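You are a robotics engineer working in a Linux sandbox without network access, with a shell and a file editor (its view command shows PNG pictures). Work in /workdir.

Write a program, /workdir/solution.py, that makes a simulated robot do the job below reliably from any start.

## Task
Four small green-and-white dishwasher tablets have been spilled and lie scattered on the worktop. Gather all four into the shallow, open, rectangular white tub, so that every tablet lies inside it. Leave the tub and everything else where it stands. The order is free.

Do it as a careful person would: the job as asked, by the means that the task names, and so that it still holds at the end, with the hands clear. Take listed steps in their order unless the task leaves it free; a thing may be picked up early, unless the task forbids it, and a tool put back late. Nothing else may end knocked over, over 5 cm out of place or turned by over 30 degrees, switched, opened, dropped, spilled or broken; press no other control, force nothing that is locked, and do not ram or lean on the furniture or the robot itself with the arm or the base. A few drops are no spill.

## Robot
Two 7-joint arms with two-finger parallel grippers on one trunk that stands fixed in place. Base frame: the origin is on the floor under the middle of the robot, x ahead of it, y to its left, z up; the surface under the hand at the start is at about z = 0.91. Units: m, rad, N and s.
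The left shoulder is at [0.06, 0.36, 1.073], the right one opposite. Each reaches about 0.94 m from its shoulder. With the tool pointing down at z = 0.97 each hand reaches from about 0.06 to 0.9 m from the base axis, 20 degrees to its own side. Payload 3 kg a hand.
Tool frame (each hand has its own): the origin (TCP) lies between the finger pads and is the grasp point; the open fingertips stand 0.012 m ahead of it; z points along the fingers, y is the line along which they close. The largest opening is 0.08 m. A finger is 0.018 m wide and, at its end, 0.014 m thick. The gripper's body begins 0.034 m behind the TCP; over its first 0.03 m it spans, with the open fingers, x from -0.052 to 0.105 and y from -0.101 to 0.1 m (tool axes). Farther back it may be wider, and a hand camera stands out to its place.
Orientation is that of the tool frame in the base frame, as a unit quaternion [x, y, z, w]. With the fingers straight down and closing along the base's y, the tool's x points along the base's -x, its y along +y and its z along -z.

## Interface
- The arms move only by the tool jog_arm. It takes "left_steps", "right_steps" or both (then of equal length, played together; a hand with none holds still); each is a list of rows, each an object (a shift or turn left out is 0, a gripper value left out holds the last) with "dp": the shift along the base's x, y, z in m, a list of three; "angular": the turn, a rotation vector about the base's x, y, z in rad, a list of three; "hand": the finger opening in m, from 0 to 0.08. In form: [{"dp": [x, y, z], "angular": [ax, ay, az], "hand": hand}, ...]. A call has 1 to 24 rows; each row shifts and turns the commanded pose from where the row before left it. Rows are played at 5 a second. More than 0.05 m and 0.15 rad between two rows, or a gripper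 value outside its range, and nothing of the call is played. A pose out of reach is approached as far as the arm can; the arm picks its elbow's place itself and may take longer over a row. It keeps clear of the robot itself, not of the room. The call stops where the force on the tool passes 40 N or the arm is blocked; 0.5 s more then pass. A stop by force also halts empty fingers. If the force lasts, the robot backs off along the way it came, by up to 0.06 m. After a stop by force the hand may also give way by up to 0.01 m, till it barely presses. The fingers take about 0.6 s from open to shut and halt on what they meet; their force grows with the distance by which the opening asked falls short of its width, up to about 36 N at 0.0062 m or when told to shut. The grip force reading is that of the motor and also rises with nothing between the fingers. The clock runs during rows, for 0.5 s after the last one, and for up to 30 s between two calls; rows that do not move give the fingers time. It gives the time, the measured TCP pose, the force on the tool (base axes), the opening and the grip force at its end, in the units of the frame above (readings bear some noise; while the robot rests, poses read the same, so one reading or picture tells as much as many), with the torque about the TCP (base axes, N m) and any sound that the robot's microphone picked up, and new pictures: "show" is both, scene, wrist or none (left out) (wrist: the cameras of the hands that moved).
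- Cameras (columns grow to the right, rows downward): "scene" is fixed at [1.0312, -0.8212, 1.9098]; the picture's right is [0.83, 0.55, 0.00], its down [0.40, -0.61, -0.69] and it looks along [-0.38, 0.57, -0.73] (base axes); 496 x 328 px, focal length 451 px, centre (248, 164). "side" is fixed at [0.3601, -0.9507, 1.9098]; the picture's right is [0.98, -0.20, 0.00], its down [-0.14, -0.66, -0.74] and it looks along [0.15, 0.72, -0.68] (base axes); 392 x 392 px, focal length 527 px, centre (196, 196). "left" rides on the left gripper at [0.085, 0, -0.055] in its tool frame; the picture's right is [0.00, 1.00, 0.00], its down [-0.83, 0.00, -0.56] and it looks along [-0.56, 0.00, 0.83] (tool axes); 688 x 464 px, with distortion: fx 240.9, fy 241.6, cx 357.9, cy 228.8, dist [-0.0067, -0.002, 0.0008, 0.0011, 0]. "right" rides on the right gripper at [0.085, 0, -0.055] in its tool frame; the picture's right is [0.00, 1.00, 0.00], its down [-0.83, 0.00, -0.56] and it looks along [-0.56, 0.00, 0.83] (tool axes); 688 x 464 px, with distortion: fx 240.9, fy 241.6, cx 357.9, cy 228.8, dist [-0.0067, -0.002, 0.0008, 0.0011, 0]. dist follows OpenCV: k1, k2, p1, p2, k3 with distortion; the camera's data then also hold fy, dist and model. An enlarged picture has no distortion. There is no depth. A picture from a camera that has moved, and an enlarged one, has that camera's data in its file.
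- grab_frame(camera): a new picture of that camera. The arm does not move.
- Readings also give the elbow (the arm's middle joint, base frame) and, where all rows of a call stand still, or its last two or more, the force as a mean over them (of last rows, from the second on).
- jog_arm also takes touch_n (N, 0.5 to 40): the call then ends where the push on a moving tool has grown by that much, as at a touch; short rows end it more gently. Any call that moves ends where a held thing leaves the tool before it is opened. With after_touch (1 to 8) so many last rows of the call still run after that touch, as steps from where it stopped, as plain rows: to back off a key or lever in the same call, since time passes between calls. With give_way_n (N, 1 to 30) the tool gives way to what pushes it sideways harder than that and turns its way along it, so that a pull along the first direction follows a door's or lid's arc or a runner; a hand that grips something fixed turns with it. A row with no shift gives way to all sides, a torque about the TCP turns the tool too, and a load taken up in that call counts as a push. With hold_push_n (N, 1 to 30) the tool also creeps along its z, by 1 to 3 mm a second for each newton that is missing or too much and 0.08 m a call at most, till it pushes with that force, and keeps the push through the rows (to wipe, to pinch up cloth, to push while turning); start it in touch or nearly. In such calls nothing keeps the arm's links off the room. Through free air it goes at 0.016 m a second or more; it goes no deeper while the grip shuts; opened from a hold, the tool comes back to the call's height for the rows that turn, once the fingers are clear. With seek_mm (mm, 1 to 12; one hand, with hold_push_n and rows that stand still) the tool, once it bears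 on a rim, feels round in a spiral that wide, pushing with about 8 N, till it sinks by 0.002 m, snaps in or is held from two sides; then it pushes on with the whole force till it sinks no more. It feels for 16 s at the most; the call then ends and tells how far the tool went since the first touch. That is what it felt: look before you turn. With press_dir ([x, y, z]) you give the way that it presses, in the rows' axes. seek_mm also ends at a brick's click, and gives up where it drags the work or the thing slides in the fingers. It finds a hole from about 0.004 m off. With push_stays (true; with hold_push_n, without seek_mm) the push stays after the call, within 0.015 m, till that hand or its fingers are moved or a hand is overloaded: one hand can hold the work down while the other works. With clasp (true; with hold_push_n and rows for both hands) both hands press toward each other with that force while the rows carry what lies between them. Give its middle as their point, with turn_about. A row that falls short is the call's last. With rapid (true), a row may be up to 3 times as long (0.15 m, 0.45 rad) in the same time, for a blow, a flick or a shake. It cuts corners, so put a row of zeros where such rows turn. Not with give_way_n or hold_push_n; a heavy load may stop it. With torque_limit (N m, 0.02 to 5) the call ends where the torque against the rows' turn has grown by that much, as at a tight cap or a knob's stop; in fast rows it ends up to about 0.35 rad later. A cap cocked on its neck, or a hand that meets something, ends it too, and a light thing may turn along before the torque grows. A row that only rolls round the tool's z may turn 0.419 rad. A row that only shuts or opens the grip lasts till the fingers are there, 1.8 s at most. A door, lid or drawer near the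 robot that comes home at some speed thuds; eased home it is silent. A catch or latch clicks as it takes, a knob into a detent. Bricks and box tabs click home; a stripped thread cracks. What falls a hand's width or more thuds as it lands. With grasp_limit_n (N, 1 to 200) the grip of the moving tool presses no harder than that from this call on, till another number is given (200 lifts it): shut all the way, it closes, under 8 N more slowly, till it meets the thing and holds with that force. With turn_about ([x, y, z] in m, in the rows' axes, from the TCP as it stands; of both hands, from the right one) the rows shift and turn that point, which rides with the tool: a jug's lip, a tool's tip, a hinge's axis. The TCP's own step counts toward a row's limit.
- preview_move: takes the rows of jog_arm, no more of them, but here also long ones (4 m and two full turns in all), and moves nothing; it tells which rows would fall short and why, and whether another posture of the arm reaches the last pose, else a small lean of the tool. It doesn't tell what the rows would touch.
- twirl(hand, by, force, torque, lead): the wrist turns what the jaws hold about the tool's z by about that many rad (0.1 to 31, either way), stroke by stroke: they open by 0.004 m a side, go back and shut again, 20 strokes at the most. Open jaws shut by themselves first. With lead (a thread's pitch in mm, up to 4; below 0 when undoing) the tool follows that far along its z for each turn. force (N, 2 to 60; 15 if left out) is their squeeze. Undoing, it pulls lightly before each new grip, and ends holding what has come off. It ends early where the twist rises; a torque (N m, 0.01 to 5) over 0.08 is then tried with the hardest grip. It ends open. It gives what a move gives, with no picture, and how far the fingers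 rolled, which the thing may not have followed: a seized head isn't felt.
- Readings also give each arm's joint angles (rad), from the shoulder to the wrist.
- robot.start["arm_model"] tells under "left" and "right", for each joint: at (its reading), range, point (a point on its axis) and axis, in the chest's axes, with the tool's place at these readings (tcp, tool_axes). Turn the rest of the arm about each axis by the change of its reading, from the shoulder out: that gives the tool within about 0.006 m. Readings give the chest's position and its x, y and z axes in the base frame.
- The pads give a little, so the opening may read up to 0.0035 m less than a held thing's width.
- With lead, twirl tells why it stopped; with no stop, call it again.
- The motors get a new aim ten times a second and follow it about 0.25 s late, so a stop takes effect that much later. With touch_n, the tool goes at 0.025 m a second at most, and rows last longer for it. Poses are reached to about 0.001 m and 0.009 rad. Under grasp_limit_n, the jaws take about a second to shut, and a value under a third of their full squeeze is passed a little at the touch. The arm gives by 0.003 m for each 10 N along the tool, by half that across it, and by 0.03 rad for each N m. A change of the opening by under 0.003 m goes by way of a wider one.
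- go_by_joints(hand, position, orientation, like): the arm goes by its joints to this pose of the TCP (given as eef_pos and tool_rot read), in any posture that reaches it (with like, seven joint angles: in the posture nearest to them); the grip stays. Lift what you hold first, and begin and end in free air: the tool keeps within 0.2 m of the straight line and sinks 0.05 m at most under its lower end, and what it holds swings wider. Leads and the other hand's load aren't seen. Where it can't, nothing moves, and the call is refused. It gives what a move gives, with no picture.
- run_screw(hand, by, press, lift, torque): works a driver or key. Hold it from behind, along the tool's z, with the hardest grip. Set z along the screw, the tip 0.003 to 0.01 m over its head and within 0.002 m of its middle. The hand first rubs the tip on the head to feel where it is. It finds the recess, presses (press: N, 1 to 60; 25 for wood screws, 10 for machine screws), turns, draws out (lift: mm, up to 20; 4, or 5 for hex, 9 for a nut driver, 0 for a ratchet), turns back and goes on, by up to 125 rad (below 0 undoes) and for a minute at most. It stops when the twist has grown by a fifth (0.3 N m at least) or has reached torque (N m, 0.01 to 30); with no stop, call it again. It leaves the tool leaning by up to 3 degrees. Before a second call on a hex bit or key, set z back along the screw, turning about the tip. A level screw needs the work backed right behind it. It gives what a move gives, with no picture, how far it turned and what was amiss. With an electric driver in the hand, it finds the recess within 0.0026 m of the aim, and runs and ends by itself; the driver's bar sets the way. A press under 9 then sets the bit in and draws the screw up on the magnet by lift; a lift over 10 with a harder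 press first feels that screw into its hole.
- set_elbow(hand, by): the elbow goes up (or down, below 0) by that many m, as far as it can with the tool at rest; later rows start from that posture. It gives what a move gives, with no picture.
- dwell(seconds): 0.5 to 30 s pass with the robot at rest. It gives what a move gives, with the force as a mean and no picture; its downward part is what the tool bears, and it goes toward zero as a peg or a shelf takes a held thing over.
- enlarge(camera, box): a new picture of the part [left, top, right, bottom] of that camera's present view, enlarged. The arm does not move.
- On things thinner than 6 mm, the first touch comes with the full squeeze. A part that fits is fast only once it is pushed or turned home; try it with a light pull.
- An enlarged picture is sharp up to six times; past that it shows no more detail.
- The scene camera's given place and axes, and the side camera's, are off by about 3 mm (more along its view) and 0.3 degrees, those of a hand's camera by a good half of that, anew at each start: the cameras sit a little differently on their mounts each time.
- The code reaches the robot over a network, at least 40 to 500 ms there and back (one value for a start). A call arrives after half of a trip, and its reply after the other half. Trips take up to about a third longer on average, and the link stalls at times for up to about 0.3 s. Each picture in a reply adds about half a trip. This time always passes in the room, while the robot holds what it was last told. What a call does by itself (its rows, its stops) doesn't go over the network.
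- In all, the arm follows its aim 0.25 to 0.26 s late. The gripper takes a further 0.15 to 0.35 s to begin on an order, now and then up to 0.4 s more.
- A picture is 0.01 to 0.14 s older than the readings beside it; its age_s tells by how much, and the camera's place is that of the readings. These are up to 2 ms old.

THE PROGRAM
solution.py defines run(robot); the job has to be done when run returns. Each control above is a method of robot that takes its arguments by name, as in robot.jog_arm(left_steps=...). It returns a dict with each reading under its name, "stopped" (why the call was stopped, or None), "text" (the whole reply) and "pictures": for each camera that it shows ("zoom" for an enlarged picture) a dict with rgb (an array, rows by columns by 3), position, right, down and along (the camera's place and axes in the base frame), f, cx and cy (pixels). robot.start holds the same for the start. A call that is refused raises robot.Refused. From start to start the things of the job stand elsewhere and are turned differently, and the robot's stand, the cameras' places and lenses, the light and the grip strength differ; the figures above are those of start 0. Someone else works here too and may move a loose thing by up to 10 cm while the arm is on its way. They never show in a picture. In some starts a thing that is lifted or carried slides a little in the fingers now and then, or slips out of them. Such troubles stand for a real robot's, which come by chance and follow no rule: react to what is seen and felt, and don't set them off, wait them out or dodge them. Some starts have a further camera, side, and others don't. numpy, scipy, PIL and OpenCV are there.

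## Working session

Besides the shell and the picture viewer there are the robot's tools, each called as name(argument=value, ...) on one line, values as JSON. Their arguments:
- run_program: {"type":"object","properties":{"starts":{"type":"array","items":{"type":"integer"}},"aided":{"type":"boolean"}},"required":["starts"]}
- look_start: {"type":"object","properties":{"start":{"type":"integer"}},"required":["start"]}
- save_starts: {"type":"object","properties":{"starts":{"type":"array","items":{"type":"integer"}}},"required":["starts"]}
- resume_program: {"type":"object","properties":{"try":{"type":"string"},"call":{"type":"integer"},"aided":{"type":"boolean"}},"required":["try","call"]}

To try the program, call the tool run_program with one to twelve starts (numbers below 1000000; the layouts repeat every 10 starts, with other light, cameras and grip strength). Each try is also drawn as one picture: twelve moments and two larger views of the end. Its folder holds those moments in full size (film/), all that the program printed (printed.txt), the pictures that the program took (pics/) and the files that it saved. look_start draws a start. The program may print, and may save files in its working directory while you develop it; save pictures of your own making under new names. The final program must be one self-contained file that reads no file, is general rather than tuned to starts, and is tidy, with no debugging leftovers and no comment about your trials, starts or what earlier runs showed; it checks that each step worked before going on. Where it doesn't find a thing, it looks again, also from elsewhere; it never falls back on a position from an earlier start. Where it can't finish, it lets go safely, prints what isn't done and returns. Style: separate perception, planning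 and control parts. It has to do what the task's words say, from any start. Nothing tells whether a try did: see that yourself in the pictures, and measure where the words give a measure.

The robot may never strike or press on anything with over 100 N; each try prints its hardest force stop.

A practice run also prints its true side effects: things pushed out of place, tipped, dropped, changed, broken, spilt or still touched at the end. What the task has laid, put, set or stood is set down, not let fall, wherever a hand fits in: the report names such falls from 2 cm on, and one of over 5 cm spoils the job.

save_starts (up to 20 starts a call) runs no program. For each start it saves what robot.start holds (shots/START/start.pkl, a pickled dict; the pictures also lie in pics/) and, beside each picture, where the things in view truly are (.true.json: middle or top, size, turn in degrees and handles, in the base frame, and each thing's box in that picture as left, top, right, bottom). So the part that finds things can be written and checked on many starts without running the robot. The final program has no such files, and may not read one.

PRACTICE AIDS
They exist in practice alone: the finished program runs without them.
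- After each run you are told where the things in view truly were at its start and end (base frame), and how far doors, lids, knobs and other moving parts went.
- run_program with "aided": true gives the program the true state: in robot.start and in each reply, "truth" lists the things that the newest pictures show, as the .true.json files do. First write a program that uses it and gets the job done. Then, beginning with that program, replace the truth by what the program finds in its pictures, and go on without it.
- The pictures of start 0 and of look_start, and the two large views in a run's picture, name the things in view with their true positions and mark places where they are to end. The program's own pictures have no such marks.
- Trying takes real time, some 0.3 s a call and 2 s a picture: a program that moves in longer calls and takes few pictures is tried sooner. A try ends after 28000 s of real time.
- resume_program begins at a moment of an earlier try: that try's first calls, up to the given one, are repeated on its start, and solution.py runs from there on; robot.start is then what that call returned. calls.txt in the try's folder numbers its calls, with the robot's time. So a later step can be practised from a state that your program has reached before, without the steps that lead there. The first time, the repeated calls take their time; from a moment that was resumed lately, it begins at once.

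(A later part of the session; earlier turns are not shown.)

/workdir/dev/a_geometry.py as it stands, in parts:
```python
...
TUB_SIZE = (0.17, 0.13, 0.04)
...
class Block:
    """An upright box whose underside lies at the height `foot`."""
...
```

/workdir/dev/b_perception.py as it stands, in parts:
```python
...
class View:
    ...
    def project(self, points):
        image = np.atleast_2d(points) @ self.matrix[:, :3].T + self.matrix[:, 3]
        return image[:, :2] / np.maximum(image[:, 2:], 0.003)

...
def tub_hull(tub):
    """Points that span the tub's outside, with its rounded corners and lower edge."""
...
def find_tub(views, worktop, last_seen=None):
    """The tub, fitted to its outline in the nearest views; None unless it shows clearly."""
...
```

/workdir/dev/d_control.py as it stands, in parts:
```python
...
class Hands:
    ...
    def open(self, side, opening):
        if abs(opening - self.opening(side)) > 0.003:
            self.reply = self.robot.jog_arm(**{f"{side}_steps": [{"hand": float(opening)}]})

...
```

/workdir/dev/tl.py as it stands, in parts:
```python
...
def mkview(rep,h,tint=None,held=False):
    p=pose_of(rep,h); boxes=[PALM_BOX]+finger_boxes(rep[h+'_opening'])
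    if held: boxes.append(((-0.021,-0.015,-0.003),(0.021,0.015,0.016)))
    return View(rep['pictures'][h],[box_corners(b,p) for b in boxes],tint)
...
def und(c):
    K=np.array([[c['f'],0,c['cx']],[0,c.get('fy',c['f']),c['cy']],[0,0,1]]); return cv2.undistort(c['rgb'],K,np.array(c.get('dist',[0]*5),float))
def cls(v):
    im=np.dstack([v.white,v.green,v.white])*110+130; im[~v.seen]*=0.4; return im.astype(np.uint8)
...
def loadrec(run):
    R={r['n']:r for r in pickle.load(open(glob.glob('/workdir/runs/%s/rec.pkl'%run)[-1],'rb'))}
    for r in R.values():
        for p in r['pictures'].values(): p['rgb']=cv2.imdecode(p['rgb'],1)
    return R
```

```bash
cd /workdir && for s in 21 22 23 24 25 26 28 29; do echo "== $s"; grep -E "scene|> pick|< aim|^!" runs/006_start$s/log.txt | cut -c1-130 | sed 's/| tub.*//' ; done; grep -h -v "^    #.*q7 -\?[0-9.]* *$" runs/006_*/log.txt | grep "^    #" | grep -v "changed by as much" | cut -c1-300
```

```text
== 21
  scene B(0.673 -0.026 -88) [B(0.605 -0.312 -15) B(0.652 -0.256 44) B(0.390 -0.128 41) B(0.390 0.254 30)] 2734
> pick [B(0.390 -0.128 41) right]
< aim #41 [B(0.392 -0.127 41) G(P(0.392 -0.127 0.924 y41 l0) 0.052 c-0.10)] 
> pick [B(0.390 0.254 30) left]
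< aim #58 [B(0.390 0.253 30) G(P(0.390 0.253 0.924 y30 l0) 0.052 c0.03)] 
> pick [B(0.605 -0.312 -15) right]
< aim #79 [B(0.607 -0.312 -14) G(P(0.607 -0.312 0.924 y-14 l0) 0.052 c-0.02)] 
> pick [B(0.654 -0.254 44) right]
< aim #94 [B(0.653 -0.254 45) G(P(0.653 -0.254 0.924 y45 l0) 0.052 c-0.09)] 
== 22
  scene B(0.699 0.017 17) [B(0.612 -0.294 79) B(0.505 0.021 33) B(0.421 0.112 -28) B(0.388 0.008 -70)] 2578
> pick [B(0.421 0.112 -28) left]
< aim #41 [B(0.422 0.112 -28) G(P(0.422 0.112 0.924 y-28 l0) 0.052 c-0.13)] 
> pick [B(0.389 0.008 -70) left]
< aim #58 [B(0.388 0.007 -70) G(P(0.388 0.007 0.924 y-70 l0) 0.052 c-0.02)] 
> pick [B(0.503 0.019 33) left]
< aim #75 [B(0.503 0.020 32) G(P(0.503 0.020 0.924 y32 l0) 0.052 c0.03)] 
> pick [B(0.612 -0.294 79) right]
< aim #92 [B(0.613 -0.293 80) G(P(0.613 -0.293 0.924 y80 l0) 0.052 c-0.00)] 
== 23
  scene B(0.630 -0.061 -73) [B(0.605 -0.287 12) B(0.394 0.090 6) B(0.774 -0.275 -54) B(0.426 0.209 -24)] 2110
> pick [B(0.426 0.209 -24) left]
< aim #41 [B(0.425 0.209 -25) G(P(0.425 0.209 0.924 y-25 l0) 0.052 c-0.10)] 
> pick [B(0.392 0.091 9) left]
< aim #57 [B(0.393 0.089 6) G(P(0.393 0.089 0.924 y6 l0) 0.052 c-0.01)] 
> pick [B(0.606 -0.285 9) right]
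< aim #75 [B(0.604 -0.287 11) G(P(0.604 -0.287 0.924 y11 l0) 0.052 c-0.08)] 
> pick [B(0.777 -0.275 -54) right]
< aim #91 [B(0.774 -0.275 -55) G(P(0.774 -0.275 0.924 y-55 l0) 0.052 c0.09)] 
== 24
  scene B(0.760 0.028 48) [B(0.619 -0.076 -24) B(0.528 0.061 64) B(0.714 -0.187 -78) B(0.404 0.265 -80)] 2166
> pick [B(0.404 0.265 -80) left]
< aim #41 [B(0.406 0.264 -80) G(P(0.406 0.264 0.924 y-80 l0) 0.052 c0.01)] 
> pick [B(0.528 0.061 64) left]
< aim #57 [B(0.529 0.060 63) G(P(0.529 0.060 0.924 y-27 l0) 0.062 c0.13)] 
> pick [B(0.618 -0.074 -25) left]
< aim #72 [B(0.618 -0.074 -24) G(P(0.618 -0.074 0.924 y-24 l0) 0.052 c-0.12)] 
> pick [B(0.712 -0.186 -80) right]
< aim #91 [B(0.714 -0.187 -80) G(P(0.714 -0.187 0.924 y10 l0) 0.062 c0.17)] 
== 25
  scene B(0.669 -0.074 -81) [B(0.504 -0.080 66) B(0.544 -0.209 90) B(0.485 -0.146 -10) B(0.778 -0.173 75)] 2536
> pick [B(0.504 -0.080 66) right]
< aim #41 [B(0.505 -0.079 66) G(P(0.505 -0.079 0.924 y66 l0) 0.052 c-0.02)] 
> pick [B(0.486 -0.146 -11) right]
< aim #55 [B(0.487 -0.145 -11) G(P(0.487 -0.145 0.924 y-11 l0) 0.052 c-0.03)] 
> pick [B(0.544 -0.209 90) right]
< aim #70 [B(0.545 -0.210 -88) G(P(0.545 -0.210 0.924 y92 l0) 0.052 c0.05)] 
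> pick [B(0.778 -0.174 76) right]
< aim #84 [B(0.778 -0.173 76) G(P(0.778 -0.173 0.924 y-14 l0) 0.062 c0.23)] 
== 26
  scene B(0.587 0.024 -23) [B(0.417 0.302 -23) B(0.496 -0.230 55) B(0.360 -0.018 -79) B(0.796 -0.051 2)] 2296
> pick [B(0.417 0.302 -23) left]
< aim #41 [B(0.417 0.301 -23) G(P(0.417 0.301 0.924 y-23 l0) 0.052 c-0.10)] 
> pick [B(0.360 -0.018 -79) left]
< aim #56 [B(0.363 -0.018 -81) G(P(0.363 -0.018 0.924 y-81 l0) 0.052 c0.00)] 
> pick [B(0.496 -0.230 55) right]
< aim #75 [B(0.497 -0.231 54) G(P(0.497 -0.231 0.924 y54 l0) 0.052 c-0.08)] 
> pick [B(0.798 -0.051 3) right]
< aim #89 [B(0.796 -0.051 3) G(P(0.796 -0.051 0.926 y3 l10) 0.052 c0.22)] 
== 28
  scene B(0.771 0.012 38) [B(0.606 -0.294 -35) B(0.522 -0.147 37) B(0.485 -0.003 9) B(0.403 -0.002 -84)] 2003
> pick [B(0.522 -0.147 37) right]
< aim #41 [B(0.522 -0.148 37) G(P(0.522 -0.148 0.924 y37 l0) 0.052 c-0.10)] 
> pick [B(0.403 -0.002 -84) right]
< aim #55 [B(0.404 -0.003 -84) G(P(0.404 -0.003 0.924 y96 l0) 0.052 c0.05)] 
> pick [B(0.486 -0.000 7) right]
< aim #72 [B(0.481 0.002 9) G(P(0.481 0.002 0.924 y9 l0) 0.052 c-0.08)] 
> pick [B(0.605 -0.294 -35) right]
< aim #90 [B(0.607 -0.293 -37) G(P(0.607 -0.293 0.924 y-37 l0) 0.052 c0.05)] 
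== 29
  scene B(0.665 -0.035 87) [B(0.529 -0.069 60) B(0.728 -0.208 -13) B(0.707 0.107 -15) B(0.799 -0.249 0)] 2164
> pick [B(0.529 -0.069 60) right]
< aim #42 [B(0.527 -0.069 61) G(P(0.527 -0.069 0.924 y61 l0) 0.052 c-0.04)] 
> pick [B(0.728 -0.208 -13) right]
< aim #57 [B(0.728 -0.207 -12) G(P(0.728 -0.207 0.924 y-12 l0) 0.052 c-0.02)] 
> pick [B(0.796 -0.246 0) right]
< aim #72 [B(0.798 -0.249 0) G(P(0.798 -0.249 0.924 y0 l0) 0.052 c-0.06)] 
> pick [B(0.708 0.110 -15) right]
< aim #87 [B(0.709 0.112 -19) G(P(0.709 0.112 0.926 y71 l10) 0.062 c1.35)] 
```

```bash
cd /workdir && cat > dev/summ.py <<'EOF'
import sys,re,glob,numpy as np
for d in sorted(glob.glob('/workdir/runs/%s*'%sys.argv[1])):
    L=open(d+'/log.txt').read().split('\n'); out=[]; goal=None; z=None
    for l in L:
        if l.startswith('> set_down'): goal=[float(a) for a in re.findall(r'-?\d+\.?\d*',l)]; z=None
        elif goal and 'changed by as much' in l: z=float(re.search(r', ([\d.]+)\] open',l)[1]); op=float(re.search(r'open ([\d.]+)',l)[1])
        elif goal and l.startswith('< look'):
            B=np.array([[float(a) for a in m] for m in re.findall(r'B\((\S+) (\S+) (-?\d+)',l.split('|')[0])]).reshape(-1,3)
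            if len(B):
                dd=B[:,:2]-goal[:2]; i=np.linalg.norm(dd,axis=1).argmin(); y=np.radians(goal[3]); a=dd[i]@[np.cos(y),np.sin(y)]; b=dd[i]@[-np.sin(y),np.cos(y)]
                out.append('(%+.0f %+.0f dz%s l%.0f)'%(a*1e3,b*1e3,'%+.1f'%((z-goal[2])*1e3) if z else 'none',goal[4]))
            goal=None
        elif l.startswith('!'): out.append('\n   '+l[:100]+'\n')
    print(d.split('/')[-1],' '.join(out))
EOF
python3 dev/summ.py 005; python3 dev/summ.py 006; cat runs/006_start22/calls.txt | sed -n '40,56p' | cut -c1-200
```

```text
005_start0 (-0 +1 dz+0.4 l0) (-0 +2 dz-0.2 l10) (-1 -2 dz-0.2 l10) (+3 +4 dz+0.3 l0)
005_start7 (+1 +0 dz+2.5 l0) (+1 +1 dz+5.3 l10) (+0 +3 dz+0.6 l0) (-1 -1 dz+0.3 l0)
005_start9 (+0 +0 dz+0.6 l0) (-1 -3 dz+0.3 l0) (+1 -2 dz+0.1 l0) 
   ! pick Setback('no tablet shows between the open fingers')
 (+9 +2 dz-2.7 l10)
006_start21 (-2 +1 dz+0.3 l0) (-1 +0 dz-0.3 l0) (+2 -0 dz+0.1 l0) (+0 +0 dz+0.1 l0)
006_start22 (-1 +1 dz-0.4 l0) (+2 -1 dz+0.3 l0) (+0 +0 dz+0.7 l0) (+1 +0 dz-0.3 l0)
006_start23 (+0 -2 dz+0.9 l0) (-3 -1 dz+0.3 l0) (+2 -3 dz-0.2 l0) (-1 -0 dz+0.6 l0)
006_start24 (-1 +1 dz+0.2 l0) (-3 +3 dz-0.3 l0) (+1 +2 dz+1.0 l0) (-8 +1 dz-1.2 l-18)
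006_start25 (-0 -2 dz+0.4 l0) (-1 +1 dz+0.4 l0) (-1 -1 dz-0.1 l0) (+1 -1 dz+0.3 l0)
006_start26 (+3 +0 dz+0.2 l0) (+1 +0 dz-0.1 l0) (-2 -3 dz+0.7 l0) (-0 -2 dz-0.2 l10)
006_start28 (-0 +3 dz+0.2 l0) (+2 +1 dz-0.1 l10) (+1 +1 dz+0.8 l10) (+3 -1 dz+2.8 l-18)
006_start29 (+1 +0 dz-0.1 l0) (-1 +3 dz+1.6 l0) (+2 +2 dz+0.4 l0) (+2 -1 dz+0.2 l10)
40 52.6 s jog_arm
41 52.8 s grab_frame
42 58.2 s jog_arm
43 58.4 s grab_frame
44 60.6 s jog_arm
45 62.2 s jog_arm
46 64.5 s jog_arm
47 66.8 s jog_arm
48 69.7 s jog_arm
49 70.0 s grab_frame
50 71.4 s jog_arm
51 74.0 s jog_arm
52 76.3 s jog_arm
53 77.8 s jog_arm
54 80.2 s jog_arm
55 80.4 s grab_frame
56 86.4 s jog_arm
```

```bash
cd /workdir && for d in runs/005* runs/006*; do echo -n "$(basename $d): "; grep "^< look" $d/log.txt | sed -E 's/.*\[(True|False) .*tub B\(0?(.*)\) ([0-9]+)/\1 \2 \3/' | sed 's/True/T/;s/False/F/' | awk '{k=$2" "$3" "$4; if($1=="T"||k!=p||$5>4) printf("[%s] ",$0); p=k}'; echo; done; grep -h "^    #" runs/006*/log.txt | sed -E 's/.*elb ([0-9.]+) q7 (-?[0-9.]+).*/\1 \2/' | awk 'BEGIN{a=9;b=0;c=9;d=-9}{if($1<a)a=$1;if($1>b)b=$1;if($2<c)c=$2;if($2>d)d=$2}END{print "elbow",a,b,"q7",c,d}'
```

```text
005_start0: [F .776 0.056 25 4] [T .772 0.060 25 3] [T .771 0.060 25 4] [T .769 0.058 24 3] [T .771 0.060 24 4] [T .779 0.061 24 3] [T .777 0.059 25 4] [T .771 0.059 24 3] [T .771 0.061 25 3] [T .769 0.060 25 4] [T .769 0.061 24 4] 
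005_start7: [F .686 0.046 -13 4] [T .683 0.046 -13 3] [T .684 0.046 -13 4] [T .687 0.046 -13 3] [T .686 0.045 -13 4] [T .687 0.047 -13 3] [T .687 0.047 -13 4] [T .689 0.045 -13 3] [T .690 0.047 -13 4] [T .690 0.047 -13 4] 
005_start9: [F .664 -0.035 87 4] [T .663 -0.040 87 3] [T .663 -0.037 87 4] [T .661 -0.035 87 3] [T .664 -0.035 87 4] [T .665 -0.035 86 3] [T .664 -0.034 87 4] [T .665 -0.032 86 3] [T .665 -0.033 87 4] [T .665 -0.033 87 4] 
006_start21: [F .673 -0.026 -88 4] [T .671 -0.025 -88 3] [T .672 -0.025 -87 4] [T .673 -0.026 -88 3] [T .672 -0.026 -88 4] [T .672 -0.021 -86 3] [T .673 -0.023 -88 4] [T .672 -0.021 -87 3] [T .672 -0.024 -87 4] [T .672 -0.024 -87 4] 
006_start22: [F .699 0.017 17 4] [T .700 0.021 17 3] [T .700 0.018 17 4] [T .696 0.019 17 3] [T .699 0.019 17 4] [T .698 0.018 16 3] [T .699 0.019 17 4] [T .700 0.016 17 3] [T .700 0.018 17 4] [T .700 0.018 17 4] 
006_start23: [F .630 -0.061 -73 4] [T .632 -0.060 -73 3] [T .631 -0.060 -73 4] [T .630 -0.060 -73 3] [T .632 -0.060 -73 4] [T .624 -0.052 -70 3] [T .627 -0.057 -73 4] [T .627 -0.057 -73 4] [T .627 -0.057 -73 4] 
006_start24: [F .760 0.028 48 4] [T .760 0.028 49 3] [T .759 0.030 48 4] [T .758 0.029 48 3] [T .759 0.030 48 4] [T .758 0.028 47 3] [T .757 0.028 47 4] [T .757 0.025 46 3] [T .761 0.027 47 4] [T .761 0.028 47 4] 
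006_start25: [F .669 -0.074 -81 4] [T .669 -0.074 -82 3] [T .669 -0.075 -81 4] [T .670 -0.074 -83 3] [T .670 -0.075 -81 4] [T .669 -0.072 -82 3] [T .669 -0.074 -81 4] [T .669 -0.075 -81 4] [T .670 -0.074 -81 3] [T .668 -0.075 -81 4] [T .668 -0.075 -81 4] 
006_start26: [F .587 0.024 -23 4] [T .590 0.024 -23 3] [T .589 0.023 -23 4] [T .586 0.024 -23 3] [T .586 0.024 -23 4] [T .585 0.022 -21 3] [T .586 0.021 -22 4] [T .583 0.025 -22 3] [T .584 0.024 -23 4] [T .584 0.024 -23 4] 
006_start28: [F .771 0.012 38 4] [T .769 0.013 37 3] [T .768 0.014 38 4] [T .769 0.012 41 3] [T .770 0.013 39 4] [T .768 0.018 39 3] [T .769 0.017 39 4] [T .769 0.013 38 3] [T .772 0.016 38 4] [T .772 0.016 38 4] 
006_start29: [F .665 -0.035 87 4] [T .665 -0.033 86 3] [T .665 -0.033 87 4] [T .665 -0.034 87 4] [T .665 -0.034 86 3] [T .666 -0.032 87 4] [T .667 -0.033 88 3] [T .665 -0.032 87 4] [T .664 -0.040 86 3] [T .665 -0.033 87 4] [T .665 -0.033 87 4] 
elbow 1.16 1.40 q7 -3.60 1.68
```

```bash
cd /workdir && python3 -c "
import pickle;s=pickle.load(open('shots/0/start.pkl','rb'));print(s['arm_model']['left']['range'],s['arm_model']['right']['range'])"; grep -H "q7 -3" runs/006*/log.txt | cut -c1-140; grep "^< look" runs/006_start23/log.txt | grep "0.624 -0.052"; grep "^< look" runs/005_start0/log.txt | grep "0.779 0.061";  grep "^< look" runs/006_start29/log.txt | grep "0.664 -0.040"
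```

```text
[[-2.86234, 2.86234], [-1.72788, 1.72788], [-2.86234, 2.86234], [0.10472, 3.03687], [-2.86234, 2.86234], [-0.57596, 3.12414], [-3.64774, 2.07694]] [[-2.86234, 2.86234], [-1.72788, 1.72788], [-2.86234, 2.86234], [0.10472, 3.03687], [-2.86234, 2.86234], [-0.57596, 3.12414], [-3.64774, 2.07694]]
runs/006_start24/log.txt:    #108 175.5 right [0.4421, -0.2042, 1.0741] open 0.0431 ff 0 f [0.1, -0.1, -0.7] elb 1.38 q7 -3.60  
< look #81 [True [B(0.600 -0.071 18) B(0.652 -0.053 15) B(0.769 -0.268 -55)]] | tub B(0.624 -0.052 -70) 3
< look #86 [True [B(0.775 0.053 25) B(0.727 0.039 25)]] | tub B(0.779 0.061 24) 3
< look #93 [True [B(0.693 -0.024 -3) B(0.638 -0.022 0) B(0.663 -0.082 -90)]] | tub B(0.664 -0.040 86) 3
```

```bash
cd /workdir && tail -n 24 runs/006_start24/log.txt | cut -c1-140; cat > /tmp/a.py <<'EOF'
exec(open('/workdir/dev/tl.py').read())
ims=[]
for run,n,tb in (('006_start23',81,(0.631,-0.058,-73)),('005_start0',86,(0.771,0.060,25))):
    R=loadrec(run); r=R[n]; h=list(r['pictures'])[0]
    tint=np.median([mkview(q,h).worktop_tint for k,q in R.items() if k<37 and h in q['pictures']],axis=0)
    tub=Block(tb[0],tb[1],np.radians(tb[2]),0.91,TUB_SIZE)
    v=mkview(r,h,tint,True); f=find_tub([v],0.91,tub); print(f)
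    a,b=und(r['pictures'][h]),cls(v)
    for im in (a,b):
        for t,c in ((tub,(0,0,255)),(f,(255,0,0))):
            cv2.polylines(im,[cv2.convexHull(v.project(tub_hull(t)).round().astype(np.int32))],True,c)
    ims.append(np.hstack([a,b]))
cv2.imwrite('/tmp/a.png',np.vstack(ims)[...,::-1])
EOF
python3 /tmp/a.py
```

```text
    #94 148.9 right [0.7141, -0.1879, 0.9253] open 0.0359 ff 21 f [-1.1, 0.4, -0.2] elb 1.30 q7 0.15  
    #95 150.3 right [0.7132, -0.1863, 0.9775] open 0.0359 ff 22 f [-0.4, 0.5, -0.3] elb 1.32 q7 0.14  
> place []
    #96 153.5 right [0.7132, -0.1862, 0.9802] open 0.0353 ff 27 f [0.1, 0.0, 0.6] elb 1.32 q7 0.14  
    #97 158.9 right [0.7743, 0.0192, 0.9795] open 0.0353 ff 26 f [0.5, -0.3, -1.1] elb 1.21 q7 -2.35  
    #98 160.5 right [0.7869, 0.0584, 0.9801] open 0.0353 ff 26 f [-0.2, 1.3, 0.6] elb 1.18 q7 -2.94  
< look #99 [True [B(0.725 -0.009 47)]] | tub B(0.757 0.025 46) 3
> set_down [P(0.788 0.057 0.933 y211 l-18)]
    #100 163.6 right [0.7868, 0.0574, 0.9432] open 0.0353 ff 26 f [0.4, 0.3, 0.4] elb 1.17 q7 -2.91  
    #101 166.0 right [0.7888, 0.0562, 0.9318] open 0.0353 ff 26 f [1.2, -0.6, 1.0] elb 1.16 q7 -2.91 stopped in row 9 (right hand): the forc
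    #102 167.2 right [0.7886, 0.0561, 0.9317] open 0.0431 ff 0 f [-0.1, 0.5, -0.2] elb 1.16 q7 -2.90  
    #103 168.6 right [0.7887, 0.0575, 0.9793] open 0.0431 ff 0 f [0.0, -0.3, -0.3] elb 1.18 q7 -2.92  
    #104 170.2 right [0.7848, 0.0545, 1.0748] open 0.0431 ff 0 f [0.5, 0.6, -1.3] elb 1.20 q7 -2.98  
< look #105 [True [B(0.795 0.060 -57) B(0.766 0.015 49) B(0.739 0.047 -40) B(0.725 -0.010 48)]] | tub B(0.761 0.027 47) 4
< count_in_tub #105 4 | tub B(0.761 0.027 47) 4
    #106 171.8 right [0.7814, 0.0514, 1.0747] open 0.0431 ff 0 f [-0.1, -0.3, 0.2] elb 1.21 q7 -2.96  
< look #107 [True [B(0.795 0.060 -57) B(0.766 0.015 50) B(0.738 0.047 -40) B(0.725 -0.010 47)]] | tub B(0.761 0.028 47) 4
< count_in_tub #107 4 | tub B(0.761 0.028 47) 4
> withdraw []
    #108 175.5 right [0.4421, -0.2042, 1.0741] open 0.0431 ff 0 f [0.1, -0.1, -0.7] elb 1.38 q7 -3.60  
    #109 181.0 right [0.4397, -0.2042, 1.0756] open 0.0431 ff 0 f [-0.2, 0.4, 0.0] elb 1.33 q7 -0.82  
    #110 182.8 right [0.4397, -0.2045, 1.0756] open 0.0431 ff 0 f [-0.3, -0.4, -0.4] elb 1.30 q7 -0.24  
    #111 185.0 right [0.3822, -0.458, 1.0756] open 0.0431 ff 0 f [-0.4, -0.2, 0.0] elb 1.33 q7 -0.74  
    #112 186.4 right [0.3778, -0.4616, 1.1588] open 0.0431 ff 0 f [-0.2, -0.6, 0.3] elb 1.33 q7 -0.74  
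Block(x=np.float64(0.623638665840107), y=np.float64(-0.051774911233228846), yaw=np.float64(1.9164365849642089), foot=0.91, size=(0.17, 0.13, 0.04))
Block(x=np.float64(0.7791539672367861), y=np.float64(0.060930001709162615), yaw=np.float64(0.4044637875810771), foot=0.91, size=(0.17, 0.13, 0.04))
```

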